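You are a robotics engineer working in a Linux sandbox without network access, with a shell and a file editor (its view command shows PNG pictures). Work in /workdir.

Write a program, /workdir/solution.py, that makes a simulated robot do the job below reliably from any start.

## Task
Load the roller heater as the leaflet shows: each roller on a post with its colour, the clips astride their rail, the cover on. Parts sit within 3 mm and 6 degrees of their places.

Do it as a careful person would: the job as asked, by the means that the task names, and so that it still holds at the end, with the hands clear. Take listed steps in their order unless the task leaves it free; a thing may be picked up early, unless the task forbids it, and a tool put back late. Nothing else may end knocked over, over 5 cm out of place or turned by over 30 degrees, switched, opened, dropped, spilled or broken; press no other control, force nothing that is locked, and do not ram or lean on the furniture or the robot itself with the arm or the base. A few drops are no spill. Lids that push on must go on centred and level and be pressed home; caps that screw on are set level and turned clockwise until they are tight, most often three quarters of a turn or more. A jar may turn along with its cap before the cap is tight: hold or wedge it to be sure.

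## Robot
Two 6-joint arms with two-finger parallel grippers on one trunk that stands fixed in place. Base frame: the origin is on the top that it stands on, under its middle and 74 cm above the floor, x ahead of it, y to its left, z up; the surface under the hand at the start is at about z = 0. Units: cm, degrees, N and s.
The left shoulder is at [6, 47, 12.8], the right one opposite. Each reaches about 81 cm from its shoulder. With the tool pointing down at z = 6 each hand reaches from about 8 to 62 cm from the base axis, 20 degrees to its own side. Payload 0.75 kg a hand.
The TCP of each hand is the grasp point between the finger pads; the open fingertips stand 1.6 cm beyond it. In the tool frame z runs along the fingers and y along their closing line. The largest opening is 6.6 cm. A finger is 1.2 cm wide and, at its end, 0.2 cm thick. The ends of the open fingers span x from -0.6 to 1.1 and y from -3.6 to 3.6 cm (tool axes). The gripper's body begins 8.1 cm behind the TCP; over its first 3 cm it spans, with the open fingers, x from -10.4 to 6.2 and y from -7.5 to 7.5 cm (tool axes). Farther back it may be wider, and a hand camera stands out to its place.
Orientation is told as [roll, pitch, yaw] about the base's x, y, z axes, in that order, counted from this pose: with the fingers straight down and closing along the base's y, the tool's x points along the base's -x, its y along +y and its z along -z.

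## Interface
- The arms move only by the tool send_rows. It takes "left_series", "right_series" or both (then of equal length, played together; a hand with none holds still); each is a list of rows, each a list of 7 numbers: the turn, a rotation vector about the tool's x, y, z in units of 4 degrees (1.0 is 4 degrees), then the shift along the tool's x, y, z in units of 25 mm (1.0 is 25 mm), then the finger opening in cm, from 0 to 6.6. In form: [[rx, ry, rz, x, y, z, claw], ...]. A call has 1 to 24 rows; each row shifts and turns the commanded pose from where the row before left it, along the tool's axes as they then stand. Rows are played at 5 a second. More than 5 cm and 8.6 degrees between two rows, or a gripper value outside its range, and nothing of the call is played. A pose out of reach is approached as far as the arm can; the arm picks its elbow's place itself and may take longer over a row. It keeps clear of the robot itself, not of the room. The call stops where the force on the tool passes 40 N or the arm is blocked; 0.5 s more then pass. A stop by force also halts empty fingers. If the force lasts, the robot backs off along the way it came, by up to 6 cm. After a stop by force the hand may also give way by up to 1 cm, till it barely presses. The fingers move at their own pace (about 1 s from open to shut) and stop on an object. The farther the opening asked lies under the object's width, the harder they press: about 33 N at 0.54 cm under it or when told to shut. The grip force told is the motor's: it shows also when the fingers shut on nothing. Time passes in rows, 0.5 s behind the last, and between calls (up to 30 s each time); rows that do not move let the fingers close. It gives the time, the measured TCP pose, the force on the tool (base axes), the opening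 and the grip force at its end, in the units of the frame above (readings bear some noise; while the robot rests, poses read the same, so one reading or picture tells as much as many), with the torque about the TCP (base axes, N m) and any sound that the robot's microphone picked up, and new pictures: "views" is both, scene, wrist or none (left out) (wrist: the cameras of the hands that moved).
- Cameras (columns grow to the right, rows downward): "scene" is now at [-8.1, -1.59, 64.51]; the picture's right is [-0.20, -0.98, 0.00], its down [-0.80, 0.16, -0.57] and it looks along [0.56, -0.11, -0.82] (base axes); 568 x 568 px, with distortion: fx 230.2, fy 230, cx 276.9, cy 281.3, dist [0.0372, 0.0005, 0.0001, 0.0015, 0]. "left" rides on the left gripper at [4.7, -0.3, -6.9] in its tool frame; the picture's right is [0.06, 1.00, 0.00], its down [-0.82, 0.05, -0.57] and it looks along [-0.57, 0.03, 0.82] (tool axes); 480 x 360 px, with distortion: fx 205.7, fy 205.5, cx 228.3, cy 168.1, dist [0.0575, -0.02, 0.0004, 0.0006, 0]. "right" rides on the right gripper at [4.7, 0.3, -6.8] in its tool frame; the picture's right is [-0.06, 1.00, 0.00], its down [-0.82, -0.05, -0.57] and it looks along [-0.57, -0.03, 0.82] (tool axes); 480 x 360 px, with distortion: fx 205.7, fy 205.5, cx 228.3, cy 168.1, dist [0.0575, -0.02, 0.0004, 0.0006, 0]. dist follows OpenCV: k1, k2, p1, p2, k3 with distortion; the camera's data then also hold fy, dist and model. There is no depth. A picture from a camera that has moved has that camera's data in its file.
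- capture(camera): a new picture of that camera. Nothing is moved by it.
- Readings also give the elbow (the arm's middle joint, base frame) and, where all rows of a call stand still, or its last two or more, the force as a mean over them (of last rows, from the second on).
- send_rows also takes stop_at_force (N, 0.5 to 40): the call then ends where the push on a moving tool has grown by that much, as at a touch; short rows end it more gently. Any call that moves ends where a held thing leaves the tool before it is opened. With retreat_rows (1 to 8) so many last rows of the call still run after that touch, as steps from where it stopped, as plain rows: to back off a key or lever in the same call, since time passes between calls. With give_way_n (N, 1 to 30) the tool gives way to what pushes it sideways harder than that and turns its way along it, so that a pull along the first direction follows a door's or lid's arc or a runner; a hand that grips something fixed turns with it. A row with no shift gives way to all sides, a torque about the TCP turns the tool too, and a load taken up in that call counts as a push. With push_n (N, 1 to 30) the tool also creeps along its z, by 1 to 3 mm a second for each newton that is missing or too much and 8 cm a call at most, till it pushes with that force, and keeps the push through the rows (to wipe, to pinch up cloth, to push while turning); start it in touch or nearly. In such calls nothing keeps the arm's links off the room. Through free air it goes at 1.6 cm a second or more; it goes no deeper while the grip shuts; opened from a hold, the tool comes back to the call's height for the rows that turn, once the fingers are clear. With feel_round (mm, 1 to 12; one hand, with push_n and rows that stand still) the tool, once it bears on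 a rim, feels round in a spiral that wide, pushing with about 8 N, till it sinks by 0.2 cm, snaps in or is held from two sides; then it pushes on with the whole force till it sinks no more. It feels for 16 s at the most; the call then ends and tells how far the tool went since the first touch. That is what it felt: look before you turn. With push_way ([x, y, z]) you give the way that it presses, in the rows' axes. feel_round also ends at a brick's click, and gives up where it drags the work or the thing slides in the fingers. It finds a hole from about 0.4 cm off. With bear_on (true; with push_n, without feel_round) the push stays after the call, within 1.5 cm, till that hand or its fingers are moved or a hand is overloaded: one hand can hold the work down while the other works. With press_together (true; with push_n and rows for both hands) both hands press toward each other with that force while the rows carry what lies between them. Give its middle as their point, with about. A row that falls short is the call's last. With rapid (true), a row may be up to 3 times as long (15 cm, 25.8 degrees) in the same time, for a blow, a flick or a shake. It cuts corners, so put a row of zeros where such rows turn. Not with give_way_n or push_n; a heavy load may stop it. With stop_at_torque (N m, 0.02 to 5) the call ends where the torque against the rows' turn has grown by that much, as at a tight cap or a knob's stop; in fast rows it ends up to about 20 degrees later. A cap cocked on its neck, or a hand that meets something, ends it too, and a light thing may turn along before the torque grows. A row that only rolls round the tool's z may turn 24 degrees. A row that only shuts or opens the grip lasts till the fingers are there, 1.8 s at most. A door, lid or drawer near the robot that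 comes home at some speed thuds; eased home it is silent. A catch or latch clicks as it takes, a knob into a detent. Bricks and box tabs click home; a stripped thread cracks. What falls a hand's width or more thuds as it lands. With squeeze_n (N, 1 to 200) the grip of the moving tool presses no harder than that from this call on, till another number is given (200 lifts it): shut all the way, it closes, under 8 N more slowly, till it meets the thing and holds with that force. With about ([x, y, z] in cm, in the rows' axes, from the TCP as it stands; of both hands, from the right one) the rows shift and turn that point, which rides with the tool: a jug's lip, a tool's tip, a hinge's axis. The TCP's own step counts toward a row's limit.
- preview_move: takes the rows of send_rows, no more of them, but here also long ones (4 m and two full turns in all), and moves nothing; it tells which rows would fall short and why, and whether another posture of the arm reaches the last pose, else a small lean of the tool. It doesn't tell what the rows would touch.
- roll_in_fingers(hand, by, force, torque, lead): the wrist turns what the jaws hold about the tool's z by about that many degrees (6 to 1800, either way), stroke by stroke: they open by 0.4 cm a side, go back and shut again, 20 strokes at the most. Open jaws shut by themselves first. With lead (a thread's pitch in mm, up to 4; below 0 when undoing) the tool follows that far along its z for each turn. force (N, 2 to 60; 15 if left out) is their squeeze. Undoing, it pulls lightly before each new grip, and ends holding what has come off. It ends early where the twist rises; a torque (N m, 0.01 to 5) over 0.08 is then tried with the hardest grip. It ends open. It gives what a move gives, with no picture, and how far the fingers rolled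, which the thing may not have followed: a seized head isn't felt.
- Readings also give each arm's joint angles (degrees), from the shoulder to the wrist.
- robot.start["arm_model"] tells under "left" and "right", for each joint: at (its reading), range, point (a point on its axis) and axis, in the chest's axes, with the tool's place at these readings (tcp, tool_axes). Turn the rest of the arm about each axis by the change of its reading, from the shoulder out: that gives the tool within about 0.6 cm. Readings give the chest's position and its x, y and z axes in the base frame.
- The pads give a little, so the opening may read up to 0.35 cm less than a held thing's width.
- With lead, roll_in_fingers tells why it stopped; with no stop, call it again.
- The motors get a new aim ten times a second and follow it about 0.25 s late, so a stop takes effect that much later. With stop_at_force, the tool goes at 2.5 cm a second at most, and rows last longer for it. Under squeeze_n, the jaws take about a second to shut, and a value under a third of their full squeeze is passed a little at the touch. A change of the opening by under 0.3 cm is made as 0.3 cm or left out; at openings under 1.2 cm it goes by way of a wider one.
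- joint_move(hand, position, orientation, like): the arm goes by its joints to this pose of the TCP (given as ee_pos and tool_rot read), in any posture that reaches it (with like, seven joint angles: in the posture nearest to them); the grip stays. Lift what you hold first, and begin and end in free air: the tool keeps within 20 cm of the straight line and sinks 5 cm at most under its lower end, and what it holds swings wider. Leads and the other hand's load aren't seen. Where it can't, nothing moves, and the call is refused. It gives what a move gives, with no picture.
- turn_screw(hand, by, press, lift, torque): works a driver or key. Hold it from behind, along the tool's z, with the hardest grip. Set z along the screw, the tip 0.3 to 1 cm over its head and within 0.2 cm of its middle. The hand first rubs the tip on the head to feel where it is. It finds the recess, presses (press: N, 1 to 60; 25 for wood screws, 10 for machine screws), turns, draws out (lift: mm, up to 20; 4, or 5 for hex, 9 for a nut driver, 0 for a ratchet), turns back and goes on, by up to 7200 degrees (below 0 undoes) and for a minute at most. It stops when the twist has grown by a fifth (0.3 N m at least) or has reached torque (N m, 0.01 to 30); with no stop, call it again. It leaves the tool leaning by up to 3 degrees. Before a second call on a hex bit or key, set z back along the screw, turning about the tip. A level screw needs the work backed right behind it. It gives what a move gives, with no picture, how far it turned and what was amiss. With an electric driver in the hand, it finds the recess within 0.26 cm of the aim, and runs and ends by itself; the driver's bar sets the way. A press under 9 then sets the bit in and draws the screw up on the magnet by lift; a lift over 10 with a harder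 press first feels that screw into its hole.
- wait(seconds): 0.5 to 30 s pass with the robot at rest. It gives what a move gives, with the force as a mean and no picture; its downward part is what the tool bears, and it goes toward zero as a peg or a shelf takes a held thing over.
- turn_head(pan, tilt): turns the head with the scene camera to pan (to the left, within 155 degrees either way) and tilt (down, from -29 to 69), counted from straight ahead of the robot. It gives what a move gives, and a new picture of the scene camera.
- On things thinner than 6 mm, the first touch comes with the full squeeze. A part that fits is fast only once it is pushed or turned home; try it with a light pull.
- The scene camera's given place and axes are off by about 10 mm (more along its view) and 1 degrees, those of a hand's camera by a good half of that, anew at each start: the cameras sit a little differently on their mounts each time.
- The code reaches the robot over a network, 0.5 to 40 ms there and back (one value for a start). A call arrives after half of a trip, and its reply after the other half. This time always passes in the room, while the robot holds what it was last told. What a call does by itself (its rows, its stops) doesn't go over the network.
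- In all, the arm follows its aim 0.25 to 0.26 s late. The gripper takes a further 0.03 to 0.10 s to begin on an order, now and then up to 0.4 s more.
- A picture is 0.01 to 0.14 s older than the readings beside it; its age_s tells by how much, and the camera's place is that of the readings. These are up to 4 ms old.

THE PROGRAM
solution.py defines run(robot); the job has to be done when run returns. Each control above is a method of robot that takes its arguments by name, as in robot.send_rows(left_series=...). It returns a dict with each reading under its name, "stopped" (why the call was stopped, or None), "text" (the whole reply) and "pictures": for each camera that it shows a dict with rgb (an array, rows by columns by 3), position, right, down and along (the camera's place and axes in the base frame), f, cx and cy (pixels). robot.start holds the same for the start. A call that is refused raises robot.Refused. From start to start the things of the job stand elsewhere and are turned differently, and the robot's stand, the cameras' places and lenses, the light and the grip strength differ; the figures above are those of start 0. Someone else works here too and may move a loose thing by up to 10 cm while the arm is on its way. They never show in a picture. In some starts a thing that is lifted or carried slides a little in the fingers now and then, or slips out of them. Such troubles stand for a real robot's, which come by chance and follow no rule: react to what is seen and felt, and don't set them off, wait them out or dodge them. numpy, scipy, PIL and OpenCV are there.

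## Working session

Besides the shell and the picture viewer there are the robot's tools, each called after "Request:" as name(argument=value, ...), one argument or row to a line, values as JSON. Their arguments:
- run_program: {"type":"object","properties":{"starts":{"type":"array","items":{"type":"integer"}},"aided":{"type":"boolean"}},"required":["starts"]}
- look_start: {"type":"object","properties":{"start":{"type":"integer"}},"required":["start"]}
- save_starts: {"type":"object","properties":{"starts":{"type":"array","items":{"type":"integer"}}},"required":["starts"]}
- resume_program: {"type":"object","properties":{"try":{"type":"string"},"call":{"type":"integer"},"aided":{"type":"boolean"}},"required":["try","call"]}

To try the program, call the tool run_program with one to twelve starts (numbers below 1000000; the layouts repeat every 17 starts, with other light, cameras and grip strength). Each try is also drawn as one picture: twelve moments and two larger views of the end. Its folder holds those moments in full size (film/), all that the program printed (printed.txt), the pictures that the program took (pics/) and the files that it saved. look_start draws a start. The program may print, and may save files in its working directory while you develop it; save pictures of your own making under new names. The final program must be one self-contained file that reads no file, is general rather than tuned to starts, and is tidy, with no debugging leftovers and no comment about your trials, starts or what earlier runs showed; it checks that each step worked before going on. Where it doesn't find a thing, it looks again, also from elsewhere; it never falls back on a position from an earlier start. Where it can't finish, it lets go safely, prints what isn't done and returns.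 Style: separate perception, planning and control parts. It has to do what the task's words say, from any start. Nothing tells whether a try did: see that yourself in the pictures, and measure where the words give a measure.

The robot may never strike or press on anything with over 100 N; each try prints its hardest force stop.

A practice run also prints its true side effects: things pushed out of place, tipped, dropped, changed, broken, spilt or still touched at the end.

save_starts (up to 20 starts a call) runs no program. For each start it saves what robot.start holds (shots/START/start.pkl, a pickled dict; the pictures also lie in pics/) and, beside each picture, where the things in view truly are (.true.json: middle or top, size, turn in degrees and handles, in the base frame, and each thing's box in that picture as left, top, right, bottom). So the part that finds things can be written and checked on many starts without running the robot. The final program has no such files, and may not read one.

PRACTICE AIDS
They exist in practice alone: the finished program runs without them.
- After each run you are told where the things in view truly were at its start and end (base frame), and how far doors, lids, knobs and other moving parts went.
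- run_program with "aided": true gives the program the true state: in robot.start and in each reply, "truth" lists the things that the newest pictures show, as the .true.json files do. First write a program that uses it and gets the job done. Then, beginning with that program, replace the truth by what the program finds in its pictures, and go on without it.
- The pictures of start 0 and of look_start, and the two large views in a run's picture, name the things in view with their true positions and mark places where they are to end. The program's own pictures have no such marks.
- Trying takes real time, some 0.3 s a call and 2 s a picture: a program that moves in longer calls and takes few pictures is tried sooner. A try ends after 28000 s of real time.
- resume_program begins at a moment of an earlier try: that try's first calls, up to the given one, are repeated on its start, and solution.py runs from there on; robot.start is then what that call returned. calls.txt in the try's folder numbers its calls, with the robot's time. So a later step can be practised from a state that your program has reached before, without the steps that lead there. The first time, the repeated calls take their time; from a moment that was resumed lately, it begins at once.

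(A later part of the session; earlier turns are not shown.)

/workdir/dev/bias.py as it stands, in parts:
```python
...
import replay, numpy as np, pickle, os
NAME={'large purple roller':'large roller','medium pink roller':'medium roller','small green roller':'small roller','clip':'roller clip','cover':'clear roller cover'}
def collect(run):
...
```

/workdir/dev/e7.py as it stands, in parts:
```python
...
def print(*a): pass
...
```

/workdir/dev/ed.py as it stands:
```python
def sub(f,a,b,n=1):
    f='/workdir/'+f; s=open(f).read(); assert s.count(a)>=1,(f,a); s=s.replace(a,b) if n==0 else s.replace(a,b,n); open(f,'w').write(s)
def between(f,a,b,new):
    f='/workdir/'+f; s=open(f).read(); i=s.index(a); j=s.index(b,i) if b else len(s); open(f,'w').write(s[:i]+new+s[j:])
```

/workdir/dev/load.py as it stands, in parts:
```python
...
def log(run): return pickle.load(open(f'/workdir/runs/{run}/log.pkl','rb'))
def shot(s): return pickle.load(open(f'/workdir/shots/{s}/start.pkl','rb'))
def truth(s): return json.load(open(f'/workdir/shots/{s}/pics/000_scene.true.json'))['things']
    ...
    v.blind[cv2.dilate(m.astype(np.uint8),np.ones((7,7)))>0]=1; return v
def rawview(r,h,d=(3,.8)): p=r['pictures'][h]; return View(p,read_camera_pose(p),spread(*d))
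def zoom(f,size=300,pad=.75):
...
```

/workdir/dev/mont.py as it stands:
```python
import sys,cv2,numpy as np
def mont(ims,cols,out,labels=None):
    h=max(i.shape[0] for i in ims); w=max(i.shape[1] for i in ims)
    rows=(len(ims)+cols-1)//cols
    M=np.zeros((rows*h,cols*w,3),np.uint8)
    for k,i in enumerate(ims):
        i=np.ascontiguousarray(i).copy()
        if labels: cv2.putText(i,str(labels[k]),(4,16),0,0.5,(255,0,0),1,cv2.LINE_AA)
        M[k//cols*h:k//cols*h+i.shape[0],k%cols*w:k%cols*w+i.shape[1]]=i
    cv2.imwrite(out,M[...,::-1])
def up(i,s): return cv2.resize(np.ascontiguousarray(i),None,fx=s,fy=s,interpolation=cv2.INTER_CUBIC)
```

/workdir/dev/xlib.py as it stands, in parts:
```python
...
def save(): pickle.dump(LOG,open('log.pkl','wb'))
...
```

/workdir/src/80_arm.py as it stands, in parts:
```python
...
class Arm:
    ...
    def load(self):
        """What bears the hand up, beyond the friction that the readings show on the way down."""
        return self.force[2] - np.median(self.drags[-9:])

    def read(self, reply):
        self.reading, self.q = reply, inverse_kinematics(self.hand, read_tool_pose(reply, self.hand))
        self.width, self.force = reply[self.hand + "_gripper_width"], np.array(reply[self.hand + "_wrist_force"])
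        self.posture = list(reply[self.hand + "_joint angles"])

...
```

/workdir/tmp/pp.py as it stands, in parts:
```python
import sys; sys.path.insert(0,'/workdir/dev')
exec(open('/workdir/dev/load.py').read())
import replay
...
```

Request:
save_starts(
  starts=[119,120,121,122,123,124,125,126,127,128,129,130,131,132,133,134,135,136,137,138],
)

```text
shots/119: start.pkl, pics/000_scene.true.json, pics/000_right.true.json, pics/000_left.true.json
shots/120: start.pkl, pics/000_scene.true.json, pics/000_right.true.json, pics/000_left.true.json
shots/121: start.pkl, pics/000_scene.true.json, pics/000_right.true.json, pics/000_left.true.json
shots/122: start.pkl, pics/000_scene.true.json, pics/000_right.true.json, pics/000_left.true.json
shots/123: start.pkl, pics/000_scene.true.json, pics/000_right.true.json, pics/000_left.true.json
shots/124: start.pkl, pics/000_scene.true.json, pics/000_right.true.json, pics/000_left.true.json
shots/125: start.pkl, pics/000_scene.true.json, pics/000_right.true.json, pics/000_left.true.json
shots/126: start.pkl, pics/000_scene.true.json, pics/000_right.true.json, pics/000_left.true.json
shots/127: start.pkl, pics/000_scene.true.json, pics/000_right.true.json, pics/000_left.true.json
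shots/128: start.pkl, pics/000_scene.true.json, pics/000_right.true.json, pics/000_left.true.json
shots/129: start.pkl, pics/000_scene.true.json, pics/000_right.true.json, pics/000_left.true.json
shots/130: start.pkl, pics/000_scene.true.json, pics/000_right.true.json, pics/000_left.true.json
shots/131: start.pkl, pics/000_scene.true.json, pics/000_right.true.json, pics/000_left.true.json
shots/132: start.pkl, pics/000_scene.true.json, pics/000_right.true.json, pics/000_left.true.json
shots/133: start.pkl, pics/000_scene.true.json, pics/000_right.true.json, pics/000_left.true.json
shots/134: start.pkl, pics/000_scene.true.json, pics/000_right.true.json, pics/000_left.true.json
shots/135: start.pkl, pics/000_scene.true.json, pics/000_right.true.json, pics/000_left.true.json
shots/136: start.pkl, pics/000_scene.true.json, pics/000_right.true.json, pics/000_left.true.json
shots/137: start.pkl, pics/000_scene.true.json, pics/000_right.true.json, pics/000_left.true.json
shots/138: start.pkl, pics/000_scene.true.json, pics/000_right.true.json, pics/000_left.true.json
```

Request:
save_starts(
  starts=[139,140,141,142,143,144,145,146,147,148,149,150,151,152,153,154,155,156,157,158],
)

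```text
shots/139: start.pkl, pics/000_scene.true.json, pics/000_right.true.json, pics/000_left.true.json
shots/140: start.pkl, pics/000_scene.true.json, pics/000_right.true.json, pics/000_left.true.json
shots/141: start.pkl, pics/000_scene.true.json, pics/000_right.true.json, pics/000_left.true.json
shots/142: start.pkl, pics/000_scene.true.json, pics/000_right.true.json, pics/000_left.true.json
shots/143: start.pkl, pics/000_scene.true.json, pics/000_right.true.json, pics/000_left.true.json
shots/144: start.pkl, pics/000_scene.true.json, pics/000_right.true.json, pics/000_left.true.json
shots/145: start.pkl, pics/000_scene.true.json, pics/000_right.true.json, pics/000_left.true.json
shots/146: start.pkl, pics/000_scene.true.json, pics/000_right.true.json, pics/000_left.true.json
shots/147: start.pkl, pics/000_scene.true.json, pics/000_right.true.json, pics/000_left.true.json
shots/148: start.pkl, pics/000_scene.true.json, pics/000_right.true.json, pics/000_left.true.json
shots/149: start.pkl, pics/000_scene.true.json, pics/000_right.true.json, pics/000_left.true.json
shots/150: start.pkl, pics/000_scene.true.json, pics/000_right.true.json, pics/000_left.true.json
shots/151: start.pkl, pics/000_scene.true.json, pics/000_right.true.json, pics/000_left.true.json
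shots/152: start.pkl, pics/000_scene.true.json, pics/000_right.true.json, pics/000_left.true.json
shots/153: start.pkl, pics/000_scene.true.json, pics/000_right.true.json, pics/000_left.true.json
shots/154: start.pkl, pics/000_scene.true.json, pics/000_right.true.json, pics/000_left.true.json
shots/155: start.pkl, pics/000_scene.true.json, pics/000_right.true.json, pics/000_left.true.json
shots/156: start.pkl, pics/000_scene.true.json, pics/000_right.true.json, pics/000_left.true.json
shots/157: start.pkl, pics/000_scene.true.json, pics/000_right.true.json, pics/000_left.true.json
shots/158: start.pkl, pics/000_scene.true.json, pics/000_right.true.json, pics/000_left.true.json
```

```bash
cd /workdir && cat > dev/hues.py <<'E'
"""hue of each kind in the start pictures, by camera; with the cast of the bright pixels"""
import sys,os; sys.path.insert(0,'/workdir/dev')
exec(open('/workdir/dev/load.py').read())
N={'large roller':(240,345),'medium roller':(310,375),'small roller':(120,215),'roller clip':(25,70),'clear roller cover':(280,372)}
rows=[]
for s in sorted(map(int,os.listdir('/workdir/shots'))):
    S=shot(s)
    for c in ('left','right','scene'):
        p=S['pictures'][c]; rgb=cv2.GaussianBlur(p['rgb'].astype(np.float32),(0,0),.7)
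        if 'balanced' in globals() and len(sys.argv)>1: rgb=balanced(rgb)
        hsv=cv2.cvtColor(rgb,cv2.COLOR_RGB2HSV)
        T=json.load(open(f'/workdir/shots/{s}/pics/000_{c}.true.json'))['things']; o=[]
        for n,(a,b) in N.items():
            px=[]
            for t in T:
                if t['name']!=n or not t.get('box'): continue
                m=np.zeros(rgb.shape[:2],bool); l,u,r,d=np.maximum(t['box'],0); m[u:d,l:r]=1
                for t2 in T:
                    if t2['name']!=n and t2['name'] in N and t2.get('box'): l,u,r,d=np.maximum(t2['box'],0); m[u:d,l:r]=0
                h=hsv[m]; h[:,0]+=360*(h[:,0]<a); px.append(h[(h[:,0]<b)&(h[:,1]>(.75 if 'clip' in n else .33))&(h[:,2]>45)])
            px=np.concatenate(px) if px else np.zeros((0,3)); o.append(np.median(px[:,0]) if len(px)>60 else np.nan)
        w=rgb[(hsv[...,1]<.2)&(hsv[...,2]>150)&(hsv[...,2]<250)]; w=np.median(w/w[:,1:2],0) if len(w) else np.ones(3)*np.nan
        rows.append([s,('left','right','scene').index(c),*o,w[0],w[2]])
R=np.array(rows); np.save('/workdir/tmp/hues.npy',R)
for j,n in enumerate([*N,'white r/g','white b/g']):
    v=R[:,2+j]; ok=np.isfinite(v); A=np.c_[np.ones(ok.sum()),R[ok,7]-1,R[ok,8]-1]; co=np.linalg.lstsq(A,v[ok],rcond=None)[0]
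    print('%-20s n%3d'%(n,ok.sum()),np.percentile(v[ok],(0,5,50,95,100)).round(2),'sd %.2f'%v[ok].std(),'given cast %.2f'%(v[ok]-A@co).std(),co.round(0))
for s in (188,189,196,183,180,186,195): print(R[(R[:,0]==s)&(R[:,1]==0)].round(2))
E
python3 dev/hues.py
```

```text
 ** On entry to DLASCL parameter number  4 had an illegal value
 ** On entry to DLASCL parameter number  4 had an illegal valueTraceback (most recent call last):
  File "/workdir/dev/hues.py", line 26, in <module>
    v=R[:,2+j]; ok=np.isfinite(v); A=np.c_[np.ones(ok.sum()),R[ok,7]-1,R[ok,8]-1]; co=np.linalg.lstsq(A,v[ok],rcond=None)[0]
                                                                                      ~~~~~~~~~~~~~~~^^^^^^^^^^^^^^^^^^^^
    x, resids, rank, s = _umath_linalg.lstsq(a, b, rcond,
                         ~~~~~~~~~~~~~~~~~~~^^^^^^^^^^^^^
                                             signature=signature)
                                             ^^^^^^^^^^^^^^^^^^^^
    raise LinAlgError("SVD did not converge in Linear Least Squares")
numpy.linalg.LinAlgError: SVD did not converge in Linear Least Squares
```

```bash
cd /workdir && python3 - <<'E'
import sys; sys.path.insert(0,'dev')
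from ed import sub
sub('dev/hues.py',"w=rgb[(hsv[...,1]<.2)&(hsv[...,2]>150)&(hsv[...,2]<250)];","w=rgb[rgb.min(2)>=np.percentile(rgb.min(2),92)];")
E
python3 dev/hues.py
```

```text
large roller         n214 [272.33 279.22 294.85 308.42 339.72] sd 9.27 given cast 5.36 [ 284.   58. -208.]
medium roller        n192 [330.73 336.44 346.34 353.11 365.52] sd 5.19 given cast 3.03 [ 339.    4. -143.]
small roller         n203 [137.28 159.34 166.41 175.   179.33] sd 4.91 given cast 2.41 [173.   7. 159.]
roller clip          n153 [27.89 37.25 40.6  44.71 47.23] sd 2.54 given cast 1.82 [ 42. -41.   5.]
clear roller cover   n118 [297.66 305.08 326.19 336.98 361.78] sd 10.17 given cast 6.38 [ 313.   32. -210.]
white r/g            n231 [0.95 0.98 1.02 1.06 1.41] sd 0.04 given cast 0.00 [ 1.  1. -0.]
white b/g            n231 [0.77 0.92 0.96 1.   1.06] sd 0.03 given cast 0.00 [ 1. -0.  1.]
[[188.     0.   308.34 350.58 164.86    nan    nan   1.13   0.91]]
[[189.     0.   305.25 352.41 160.17    nan    nan   1.05   0.94]]
[[196.     0.   309.05 352.39 162.19    nan    nan   1.09   0.94]]
[[183.     0.   288.19 341.26 167.93    nan    nan   1.02   0.96]]
[[180.     0.   298.05 349.09 163.53  36.54    nan   1.04   0.92]]
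[[186.     0.   309.37 352.53 158.47    nan    nan   1.02   0.93]]
[[195.     0.   295.23 345.93 163.36    nan    nan   1.01   0.96]]
```

```bash
cd /workdir && python3 - <<'E'
import sys; sys.path.insert(0,'dev')
import numpy as np, pickle, cv2
from mont import mont
np.set_printoptions(precision=2,suppress=True,linewidth=200)
R=np.load('tmp/hues.npy')
def top(j,sign,n=6):
    r=R[np.isfinite(R[:,j])]; return r[np.argsort(sign*r[:,j])[:n]]
print(top(2,-1,9)); print(top(3,1,4)); print(top(5,1,3)); print(top(7,-1,4))
ims=[]
for r in [*top(2,-1,3),*top(3,1,1),*top(5,1,1),*top(7,-1,1)]:
    im=pickle.load(open(f'shots/{int(r[0])}/start.pkl','rb'))['pictures'][('left','right','scene')[int(r[1])]]['rgb']; ims.append(cv2.resize(im,(400,300)))
mont(ims,3,'tmp/a.png')
E
```

```text
[[135.     2.   339.72 365.52 137.28  27.89 361.78   1.41   0.77]
 [  6.     2.   318.37 356.36 153.81  38.39 333.09   1.07   0.89]
 [ 12.     2.   315.11 353.29 160.04  38.25 337.51   1.13   0.9 ]
 [  0.     2.   312.61 352.04 162.04  40.19 339.1    1.09   0.92]
 [186.     2.   312.13 353.07 158.1   41.25 339.1    1.05   0.92]
 [133.     2.   309.44 352.52 161.05  38.8  335.13   1.06   0.92]
 [  3.     0.   309.41 351.21 158.22    nan    nan   1.05   0.95]
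 [186.     0.   309.37 352.53 158.47    nan    nan   1.02   0.93]
 [  6.     0.   309.08 353.27 157.58  37.32    nan   1.03   0.93]]
[[175.     2.   275.47 330.73 178.89  41.9  300.7    1.     1.03]
 [ 10.     2.   276.76 330.83 178.28  43.51 297.66   1.     1.01]
 [175.     0.   272.33 332.35 179.33    nan    nan   0.97   1.01]
 [ 10.     0.   278.77 334.5  177.58  41.38    nan   1.02   0.99]]
[[135.     2.   339.72 365.52 137.28  27.89 361.78   1.41   0.77]
 [  4.     0.   301.15 346.18 164.    33.19    nan   1.06   0.95]
 [157.     0.   300.7  347.44 164.93  34.84    nan   1.07   0.96]]
[[135.     2.   339.72 365.52 137.28  27.89 361.78   1.41   0.77]
 [188.     0.   308.34 350.58 164.86    nan    nan   1.13   0.91]
 [ 12.     2.   315.11 353.29 160.04  38.25 337.51   1.13   0.9 ]
 [  0.     2.   312.61 352.04 162.04  40.19 339.1    1.09   0.92]]
```

View /workdir/tmp/a.png

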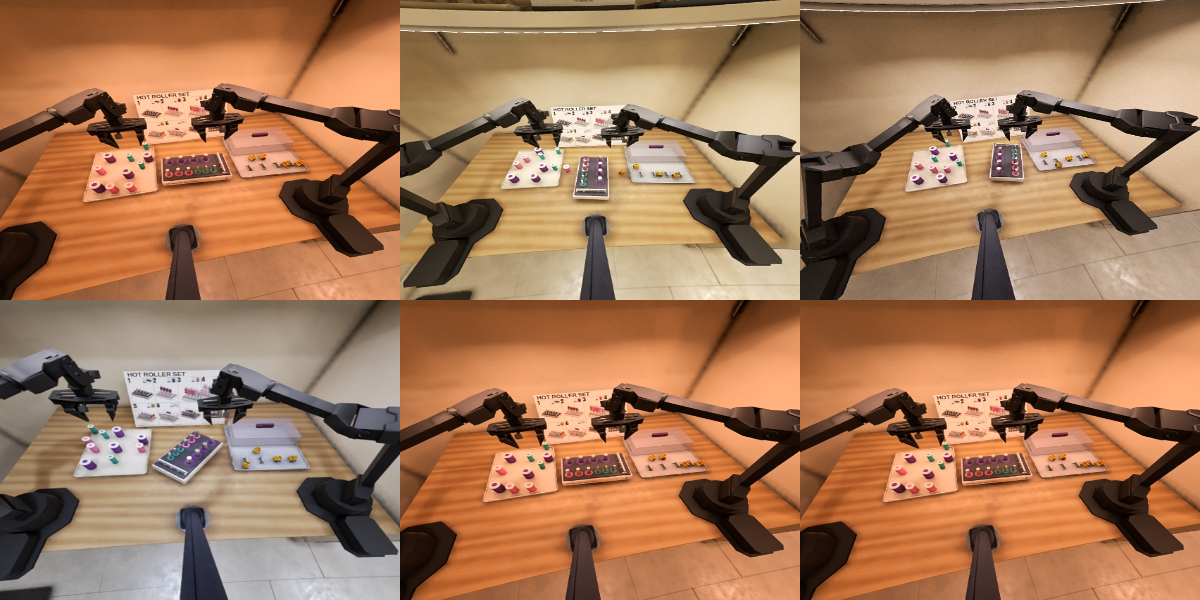

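```bash
cd /workdir && python3 - <<'E'
import sys,glob; sys.path.insert(0,'dev')
import numpy as np, pickle, cv2
np.set_printoptions(precision=2,suppress=True,linewidth=200)
def white(rgb):
    rgb=cv2.GaussianBlur(rgb.astype(np.float32),(0,0),.7); w=rgb[rgb.min(2)>=np.percentile(rgb.min(2),92)]; return np.median(w/w[:,1:2],0)[::2]
for r in sorted(glob.glob('runs/058*')):
    for c in ('left','right','scene'):
        W=np.array([white(cv2.imread(f)[...,::-1]) for f in sorted(glob.glob(f'{r}/pics/*_{c}.png'))])
        print(r[-3:],c,len(W),'first',W[0],'r/g',np.percentile(W[:,0],(0,25,50,75,100)),'b/g',np.percentile(W[:,1],(0,25,50,75,100)))
R=np.load('tmp/hues.npy')
for c in range(3):
    r=R[R[:,1]==c]; print(c,'r/g',np.percentile(r[:,7],(0,5,50,95,100)),'b/g',np.percentile(r[:,8],(0,5,50,95,100)),'purple',np.nanpercentile(r[:,2],(0,5,50,95,100)))
print(R[R[:,0]==135])
E
cat src/55_calib.py | sed -n 1,50p
```

```text
183 left 32 first [1.02 0.96] r/g [1.01 1.02 1.02 1.02 1.02] b/g [0.95 0.96 0.96 0.97 1.  ]
183 right 24 first [1.02 0.97] r/g [1.   1.02 1.02 1.02 1.03] b/g [0.95 0.97 0.98 0.98 1.02]
183 scene 2 first [1.01 0.98] r/g [1.01 1.01 1.01 1.01 1.01] b/g [0.98 0.98 0.98 0.98 0.98]
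188 left 44 first [1.13 0.91] r/g [1.   1.12 1.13 1.14 1.14] b/g [0.9  0.9  0.91 0.91 0.95]
188 right 10 first [1.01 0.97] r/g [1.   1.01 1.01 1.02 1.04] b/g [0.96 0.96 0.97 0.98 0.99]
188 scene 2 first [1.03 0.96] r/g [1.03 1.03 1.03 1.03 1.03] b/g [0.96 0.96 0.96 0.96 0.97]
189 left 55 first [1.05 0.94] r/g [1.04 1.05 1.05 1.05 1.08] b/g [0.92 0.92 0.92 0.94 0.96]
189 right 13 first [1.02 0.97] r/g [1.01 1.01 1.01 1.02 1.04] b/g [0.94 0.97 0.97 0.98 0.99]
189 scene 2 first [1.04 0.92] r/g [1.03 1.03 1.03 1.04 1.04] b/g [0.92 0.92 0.93 0.93 0.94]
195 left 36 first [1.01 0.96] r/g [1.   1.   1.01 1.02 1.03] b/g [0.94 0.95 0.96 0.98 1.  ]
195 right 9 first [1.03 0.94] r/g [1.01 1.03 1.04 1.05 1.07] b/g [0.92 0.94 0.94 0.94 0.96]
195 scene 2 first [1.   0.94] r/g [1. 1. 1. 1. 1.] b/g [0.94 0.94 0.94 0.95 0.95]
196 left 39 first [1.09 0.94] r/g [1.   1.09 1.09 1.09 1.12] b/g [0.89 0.93 0.94 0.94 0.97]
196 right 24 first [1.04 0.95] r/g [1.02 1.04 1.04 1.05 1.05] b/g [0.94 0.94 0.95 0.96 0.98]
196 scene 2 first [1.01 0.97] r/g [1.01 1.01 1.01 1.01 1.01] b/g [0.97 0.98 0.98 0.98 0.98]
0 r/g [0.97 0.98 1.02 1.07 1.13] b/g [0.91 0.92 0.96 1.   1.01] purple [272.33 278.25 292.58 308.48 309.41]
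1 r/g [0.97 0.98 1.02 1.06 1.08] b/g [0.9  0.93 0.96 1.   1.06] purple [277.48 284.16 297.27 305.5  308.58]
2 r/g [0.95 0.98 1.03 1.07 1.41] b/g [0.77 0.9  0.95 0.99 1.03] purple [275.47 279.66 294.6  312.23 339.72]
[[135.     0.   304.2  349.46 161.09    nan    nan   1.02   0.94]
 [135.     1.   304.75    nan 162.21  41.02    nan   1.02   0.94]
 [135.     2.   339.72 365.52 137.28  27.89 361.78   1.41   0.77]]
# ---- Calibration ------------------------------------------------------------

OFFSET_DOUBT = np.array([1.2, 1.2, 1.2, 4.0, 4.0, 4.0])
SLACK_DOUBT = np.r_[np.radians([0.3] * 3), [0.1] * 3]
CAMERA_DOUBT = spread(0.25, 0.1)
UNCALIBRATED_DOUBT = spread(4.0, 1.2)
SCENE_DOUBT = spread(1.0, (0.7, 0.7, 1.2))


class HandModel:
    """Where a hand and its camera truly are, given the joints' readings."""

    def __init__(self, hand, mount):
        self.hand, self.mount = hand, mount
        self.reset()

    def reset(self):
        self.offsets, self.slack, self.doubt = np.zeros(6), np.eye(4), UNCALIBRATED_DOUBT

    def tool(self, q):
        return forward_kinematics(self.hand, q + self.offsets) @ self.slack

    def joints(self, tool):
        return inverse_kinematics(self.hand, tool @ inverse(self.slack)) - self.offsets

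    def view(self, picture, q, opening):
        tool = self.tool(q)
        view = View(picture, tool @ self.mount, self.doubt)
        for side in (-1, 1):
            view.mask(apply(tool, finger_outline(side, opening)))
        return view

    def fit_mount(self, picture, opening):
        """Find the camera's place on the hand from the fingers' outline. Tells whether it did."""
        view, shape = View(picture, self.mount, spread(0.4, (0.35, 0.35, 0.6))), finger_shape(opening)
        points, normals, _ = shape.outline(view.eye)
        shifts = np.array(list(itertools.product(np.arange(-1.7, 1.71, 0.13), repeat=3)))[:, None]
        dark = cv2.GaussianBlur(ramp(view.rgb.max(2), 100, 50), (0, 0), 1.5)
        inside, outside = (view.sample(dark, view.project(shifts + points[::2] + k * normals[::2]))
                           for k in (-0.1, 0.1))
        guess = pose(p=shifts[(inside - outside).mean(1).argmax(), 0])
        fit = Fit(view, shape, guess, spread(0.01, 0.05), (8, 5, 3, 2.5))
        if fit.good(70, 0.7):
            self.mount = inverse(fit.pose) @ self.mount
        return fit.good(70, 0.7)


def calibrate(models, sightings, heater):
    """Fit the joints' offsets to sightings (hand, readings, fit) of the heater.
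```

```bash
cd /workdir && ls src dev tmp | head -100 && wc -l src/*.py && cat src/40_view.py
```

```text
dev:
bias.py
build.sh
cam.py
cmp.py
e7.py
e8.py
e9.py
ed.py
fit0.py
force.py
fs.py
grab.py
hues.py
joints.py
lagdata.py
lie.py
load.py
measure.py
mkat.py
mkresume.py
mont.py
plot.py
raw.py
replay.py
rockx.py
short.sh
show.py
t.sh
tr.py
trace.py
tx.sh
xlib.py

src:
10_geometry.py
20_shape.py
30_things.py
40_view.py
45_search.py
50_find.py
55_calib.py
60_table.py
70_plan.py
80_arm.py
90_job.py

tmp:
a.png
a.txt
a1.py
a2.py
args_058_start188_106.pkl
args_058_start188_108.pkl
args_058_start188_115.pkl
args_058_start188_148.pkl
args_058_start188_157.pkl
args_058_start188_159.pkl
args_058_start188_168.pkl
args_058_start188_170.pkl
args_058_start188_177.pkl
args_058_start188_184.pkl
args_058_start188_33.pkl
args_058_start188_35.pkl
args_058_start188_37.pkl
args_058_start188_40.pkl
args_058_start188_42.pkl
args_058_start188_44.pkl
args_058_start188_53.pkl
args_058_start188_55.pkl
args_058_start188_61.pkl
args_058_start188_97.pkl
ask.py
b.png
b.txt
b1.log
ba.pkl
ba.py
bare1.py
bare2.py
bare3.py
bare_038_start94.pkl
bare_039_start104.pkl
bare_040_start112.pkl
bare_040_start116.pkl
bare_042_start125.pkl
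bare_044_start120.pkl
bare_044_start124.pkl
bare_044_start127.pkl
c1.py
c2.py
cells_049_start137.pkl
cells_049_start138.pkl
cells_049_start139.pkl
cells_049_start140.pkl
cells_049_start141.pkl
cells_049_start142.pkl
cells_049_start143.pkl
cells_049_start144.pkl
cells_049_start145.pkl
   164 src/10_geometry.py
    99 src/20_shape.py
   218 src/30_things.py
   186 src/40_view.py
    57 src/45_search.py
   238 src/50_find.py
    71 src/55_calib.py
   138 src/60_table.py
   308 src/70_plan.py
   248 src/80_arm.py
   531 src/90_job.py
  2258 total
# =============================================================================
# Perception
# =============================================================================

# Hue range and the saturation over which a colour fades in.
HUES = {PURPLE: (258, 314, 0.15, 0.4), PINK: (318, 368, 0.1, 0.3), GREEN: (135, 205, 0.15, 0.4),
        YELLOW: (28, 64, 0.42, 0.9), MAROON: (294, 366, 0.12, 0.35)}
TINTS = {PURPLE: (0.25, -0.8, 0.55), PINK: (0.65, -0.75, 0.1), GREEN: (-0.8, 0.45, 0.35)}  # away from grey


def ramp(value, low, high):
    return np.clip((value - low) / (high - low), 0, 1)


def likeness(rgb, stuff):
    """How much each pixel of a two-dimensional array looks like that stuff."""
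    if stuff == CLEAR:
        return (rgb[..., 2] - rgb[..., 1]) / 25
    if stuff not in HUES:
        return np.log(rgb.mean(-1) + 10) * (-2 if stuff == DARK else 2)
    hue, saturation, value = np.moveaxis(cv2.cvtColor(rgb, cv2.COLOR_RGB2HSV), -1, 0)
    first, last, pale, full = HUES[stuff]
    inside = (last - first) / 2 - np.abs(wrap(hue - (first + last) / 2))
    colourful = ramp(saturation * value, 4, 12) * ramp(saturation, 0.08, 0.2)
    if stuff == YELLOW:  # wood is as yellow only where it is paler
        saturation = saturation + 0.016 * (hue - 32)
    like = ramp(inside, -3, 5) * ramp(saturation, pale, full) * colourful
    return like - np.log(rgb[..., 1] / 150 + 0.1) if stuff == MAROON else like


class View:
    """An undistorted picture, the camera's pose, and how far that pose may be off."""

    def __init__(self, picture, camera, doubt):
        height, width = picture["rgb"].shape[:2]
        self.focal = np.array([picture["f"], picture.get("fy", picture["f"])], float)
        self.centre = np.array([picture["cx"], picture["cy"]], float)
        K = np.array([[self.focal[0], 0, self.centre[0]], [0, self.focal[1], self.centre[1]], [0, 0, 1]])
        u, v = cv2.initUndistortRectifyMap(K, np.array(picture.get("dist", [0.0] * 5), float), None, K,
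                                           (width, height), cv2.CV_32FC1)
        self.rgb = cv2.remap(picture["rgb"].astype(np.float32), u, v, cv2.INTER_CUBIC,
                             borderMode=cv2.BORDER_REPLICATE).clip(0, 255)
        self.blind = ((u < 1) | (v < 1) | (u > width - 2) | (v > height - 2)).astype(np.float32)
        self.camera, self.doubt, self.maps = camera, doubt, {}

    @property
    def eye(self):
        return self.camera[:3, 3]

    def project(self, points):
        seen = apply(inverse(self.camera), points)
        return seen[..., :2] / np.maximum(seen[..., 2:], 0.05) * self.focal + self.centre

    def unproject(self, pixels, height):
        """Where the rays through these pixels meet a level plane."""
        flat = (np.asarray(pixels, float) - self.centre) / self.focal
        rays = np.concatenate([flat, np.ones_like(flat[..., :1])], -1) @ self.camera[:3, :3].T
        return self.eye + rays * (height - self.eye[2]) / np.minimum(rays[..., 2:], -1e-3)

    def sample(self, image, pixels, outside=0.0):
        pixels = np.clip(pixels, -1e4, 1e4).astype(np.float32)
        return cv2.remap(image, pixels[..., 0], pixels[..., 1], cv2.INTER_LINEAR,
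                         borderMode=cv2.BORDER_CONSTANT, borderValue=outside)

    def hidden(self, pixels):
        return self.sample(self.blind, pixels, outside=1.0) > 0.01

    def map_of(self, stuff):
        if stuff not in self.maps:
            self.maps[stuff] = likeness(cv2.GaussianBlur(self.rgb, (0, 0), 0.7), stuff)
        return self.maps[stuff]

    def mask(self, outline, margin=3, convex=False):
        """Leave out what lies within this outline of points, or within their hull."""
        pixels = np.clip(self.project(outline), -3000, 3000).round().astype(np.int32)
        pixels = cv2.convexHull(pixels) if convex else pixels
        cv2.fillPoly(self.blind, [pixels], 1.0)
        cv2.polylines(self.blind, [pixels], True, 1.0, 2 * margin)

    def without(self, stuff, things):
        """A copy that leaves out where these things, given as (shape, pose), look like that stuff."""
        alike = [other for other in HUES if HUES[other][0] < HUES[stuff][1] and HUES[stuff][0] < HUES[other][1]]
        height, width = self.blind.shape
        through = self.unproject(np.stack(np.meshgrid(np.arange(1, width, 3), np.arange(1, height, 3)), -1), 0.0)
        shows = np.zeros(through.shape[:2], np.float32)
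        for shape, place in things:
            seen = shape.cast(apply(inverse(place), self.eye), apply(inverse(place), through.reshape(-1, 3)))[1]
            shows[np.isin(seen, alike).reshape(shows.shape)] = 1
        view = copy.copy(self)
        view.blind = np.maximum(self.blind, cv2.resize(cv2.dilate(shows, np.ones((3, 3))), (width, height)))
        return view

    def unveil(self, points):
        """Stretch the contrast so that these points, seen through the milky cover, span dark to white."""
        pixels = self.project(points)[None]
        colours = self.sample(self.rgb, pixels)[~self.hidden(pixels)]
        if len(colours) > 20:
            dark, white = np.percentile(colours, (5, 92), axis=0).astype(np.float32)
            self.rgb, self.maps = (55 + 160 * (self.rgb - dark) / np.maximum(white - dark, 30)).clip(0, 255), {}


class Fit:
    """A shape matched to the edges in a view, from a guessed pose and that guess's covariance."""

    PIXEL_NOISE = 0.8

    def __init__(self, view, shape, guess, doubt, reaches=(10, 6, 4, 2.5), others=()):
        self.view, self.shape, self.pose, self.others = view, shape, guess, others
        carry = adjoint(inverse(guess) @ view.camera)
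        prior = np.linalg.inv(doubt + carry @ view.doubt @ carry.T)
        for reach in reaches:
            self.find_edges(reach)
            for _ in range(4):
                miss, slope = self.misses()
                weight = 1 / (1 + (4 * miss / reach) ** 2) / self.PIXEL_NOISE ** 2
                self.information = slope.T @ (slope * weight[:, None])
                pull = slope.T @ (weight * miss) + prior @ to_twist(inverse(guess) @ self.pose)
                self.pose = self.pose @ from_twist(-np.linalg.solve(self.information + prior, pull))
        self.covariance = np.linalg.inv(self.information + prior)
        self.support = int((np.abs(self.misses()[0]) < 1.0).sum())
        self.share = self.support / max(self.expected, 1)

    def good(self, support, share):
        return self.support >= support and self.share >= share

    def visible_edges(self):
        """The edge points that should show, with their pixels and their outward directions there."""
        view, shape = self.view, self.shape
        eye = apply(inverse(self.pose), view.eye)
        points, normals, shows = shape.outline(eye)
        pixels = view.project(apply(self.pose, points))
        index = np.flatnonzero(shows & ~view.hidden(pixels[None])[0])
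        points, normals, pixels = points[index], normals[index], pixels[index]
        distance = np.linalg.norm(points - eye, axis=1)
        step = normals * (2.0 * distance / view.focal[0])[:, None]
        inner, outer = shape.cast(eye, points - step)[1], shape.cast(eye, points + step)[1]
        keep = ((inner == shape.stuff[index]) | shape.edges_only) & shape.allowed[index, outer]
        for other, place in self.others:
            into = inverse(place) @ self.pose
            for probe in (points - step, points + step):
                depth, stuff = other.cast(apply(into, eye), apply(into, probe))
                keep &= (depth > distance) & (stuff != shape.stuff[index])
        along = unit(view.project(apply(self.pose, points + 0.01 * shape.along[index])) - pixels)
        out = along[:, ::-1] * [1, -1]
        out *= np.sign(((view.project(apply(self.pose, points + 0.01 * normals)) - pixels) * out).sum(1))[:, None]
        return index[keep], pixels[keep], out[keep]

    def find_edges(self, reach):
        """Search across each visible edge for the step where its stuff ends."""
        index, pixels, out = self.visible_edges()
        self.expected, self.index, self.found, self.out = len(index), index, pixels, out
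        if not len(index):
            return
        steps = np.arange(-reach - 2.5, reach + 2.51, 0.5)
        lines = pixels[:, None] + steps[:, None] * out[:, None]
        along = (out[:, ::-1] * [1, -1])[:, None]
        profile = sum(self.view.sample(self.view.rgb, lines + k * along) for k in (-1, 0, 1)) / 3
        profile = cv2.GaussianBlur(profile, (9, 1), 1.4)
        cue = np.zeros(profile.shape[:2], np.float32)
        stuffs = self.shape.stuff[index]
        for stuff in np.unique(stuffs):
            cue[stuffs == stuff] = likeness(profile[stuffs == stuff], stuff)
        jump = np.linalg.norm(profile[:, 2:-4] - profile[:, 4:-2], axis=2)
        drop = ramp(cue[:, :-6] - cue[:, 6:], 0.03, 0.4)
        hidden = self.view.hidden(lines)
        drop[hidden[:, :-6] | hidden[:, 6:]] = 0
        before, here, after = jump[:, :-2], jump[:, 1:-1], jump[:, 2:]
        steps = steps[4:-4]
        strength = np.where((here >= before) & (here >= after), here * drop[:, 1:-1], 0)
        best = np.arange(len(index)), (np.sqrt(strength) * np.exp(-0.5 * (steps / reach) ** 2)).argmax(1)
        offset = steps[best[1]] + 0.25 * (before - after)[best] / np.minimum((before - 2 * here + after)[best], -1e-6)
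        keep = strength[best] > np.where(stuffs == CLEAR, 1.2, 2.5)
        self.index, self.found, self.out = index[keep], (pixels + offset[:, None] * out)[keep], out[keep]

    def misses(self):
        """By how many pixels each edge is missed, and how that changes with a twist of the shape."""
        T = inverse(self.view.camera) @ self.pose
        points = self.shape.outline(inverse(T)[:3, 3])[0][self.index]
        seen = apply(T, points)
        flat, scaled = seen[:, :2] / seen[:, 2:], self.out * self.view.focal
        miss = ((flat * self.view.focal + self.view.centre - self.found) * self.out).sum(1)
        pull = np.c_[scaled, -(scaled * flat).sum(1)] / seen[:, 2:] @ T[:3, :3]
        leeway = np.hypot(1, self.shape.slack[self.index] * self.view.focal[0] / seen[:, 2])
        return miss / leeway, np.c_[np.cross(points, pull), pull] / leeway[:, None]
```

```bash
cd /workdir && cat dev/hues.py dev/build.sh dev/short.sh && diff -r src tmp/src_v17
```

```text
"""hue of each kind in the start pictures, by camera; with the cast of the bright pixels"""
import sys,os; sys.path.insert(0,'/workdir/dev')
exec(open('/workdir/dev/load.py').read())
N={'large roller':(240,345),'medium roller':(310,375),'small roller':(120,215),'roller clip':(25,70),'clear roller cover':(280,372)}
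rows=[]
for s in sorted(map(int,os.listdir('/workdir/shots'))):
    S=shot(s)
    for c in ('left','right','scene'):
        p=S['pictures'][c]; rgb=cv2.GaussianBlur(p['rgb'].astype(np.float32),(0,0),.7)
        if 'balanced' in globals() and len(sys.argv)>1: rgb=balanced(rgb)
        hsv=cv2.cvtColor(rgb,cv2.COLOR_RGB2HSV)
        T=json.load(open(f'/workdir/shots/{s}/pics/000_{c}.true.json'))['things']; o=[]
        for n,(a,b) in N.items():
            px=[]
            for t in T:
                if t['name']!=n or not t.get('box'): continue
                m=np.zeros(rgb.shape[:2],bool); l,u,r,d=np.maximum(t['box'],0); m[u:d,l:r]=1
                for t2 in T:
                    if t2['name']!=n and t2['name'] in N and t2.get('box'): l,u,r,d=np.maximum(t2['box'],0); m[u:d,l:r]=0
                h=hsv[m]; h[:,0]+=360*(h[:,0]<a); px.append(h[(h[:,0]<b)&(h[:,1]>(.75 if 'clip' in n else .33))&(h[:,2]>45)])
            px=np.concatenate(px) if px else np.zeros((0,3)); o.append(np.median(px[:,0]) if len(px)>60 else np.nan)
        w=rgb[rgb.min(2)>=np.percentile(rgb.min(2),92)]; w=np.median(w/w[:,1:2],0) if len(w) else np.ones(3)*np.nan
        rows.append([s,('left','right','scene').index(c),*o,w[0],w[2]])
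R=np.array(rows); np.save('/workdir/tmp/hues.npy',R)
for j,n in enumerate([*N,'white r/g','white b/g']):
    v=R[:,2+j]; ok=np.isfinite(v); A=np.c_[np.ones(ok.sum()),R[ok,7]-1,R[ok,8]-1]; co=np.linalg.lstsq(A,v[ok],rcond=None)[0]
    print('%-20s n%3d'%(n,ok.sum()),np.percentile(v[ok],(0,5,50,95,100)).round(2),'sd %.2f'%v[ok].std(),'given cast %.2f'%(v[ok]-A@co).std(),co.round(0))
for s in (188,189,196,183,180,186,195): print(R[(R[:,0]==s)&(R[:,1]==0)].round(2))
#!/bin/bash
cd /workdir; cat src/*.py > solution.py; [ "$1" = final ] || cat dev/trace.py >> solution.py; python3 -c "exec(open('solution.py').read())" && wc -l solution.py
#!/bin/bash
# traced build that stops after N parts
cd /workdir; dev/build.sh; cat >> solution.py <<EOF
_open_slots = Table.open_slots
Table.open_slots = lambda s: _open_slots(s) if len(s.loaded) < $1 else []
EOF
diff -r src/80_arm.py tmp/src_v17/80_arm.py
58d57
<         self.posture = list(reply[self.hand + "_joint angles"])
117a117
>         like = np.insert(inverse_kinematics(self.hand, command), 2, 0)
120c120
<                                           orientation=angles.tolist(), like=self.posture)
---
>                                           orientation=angles.tolist(), like=like.tolist())
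```

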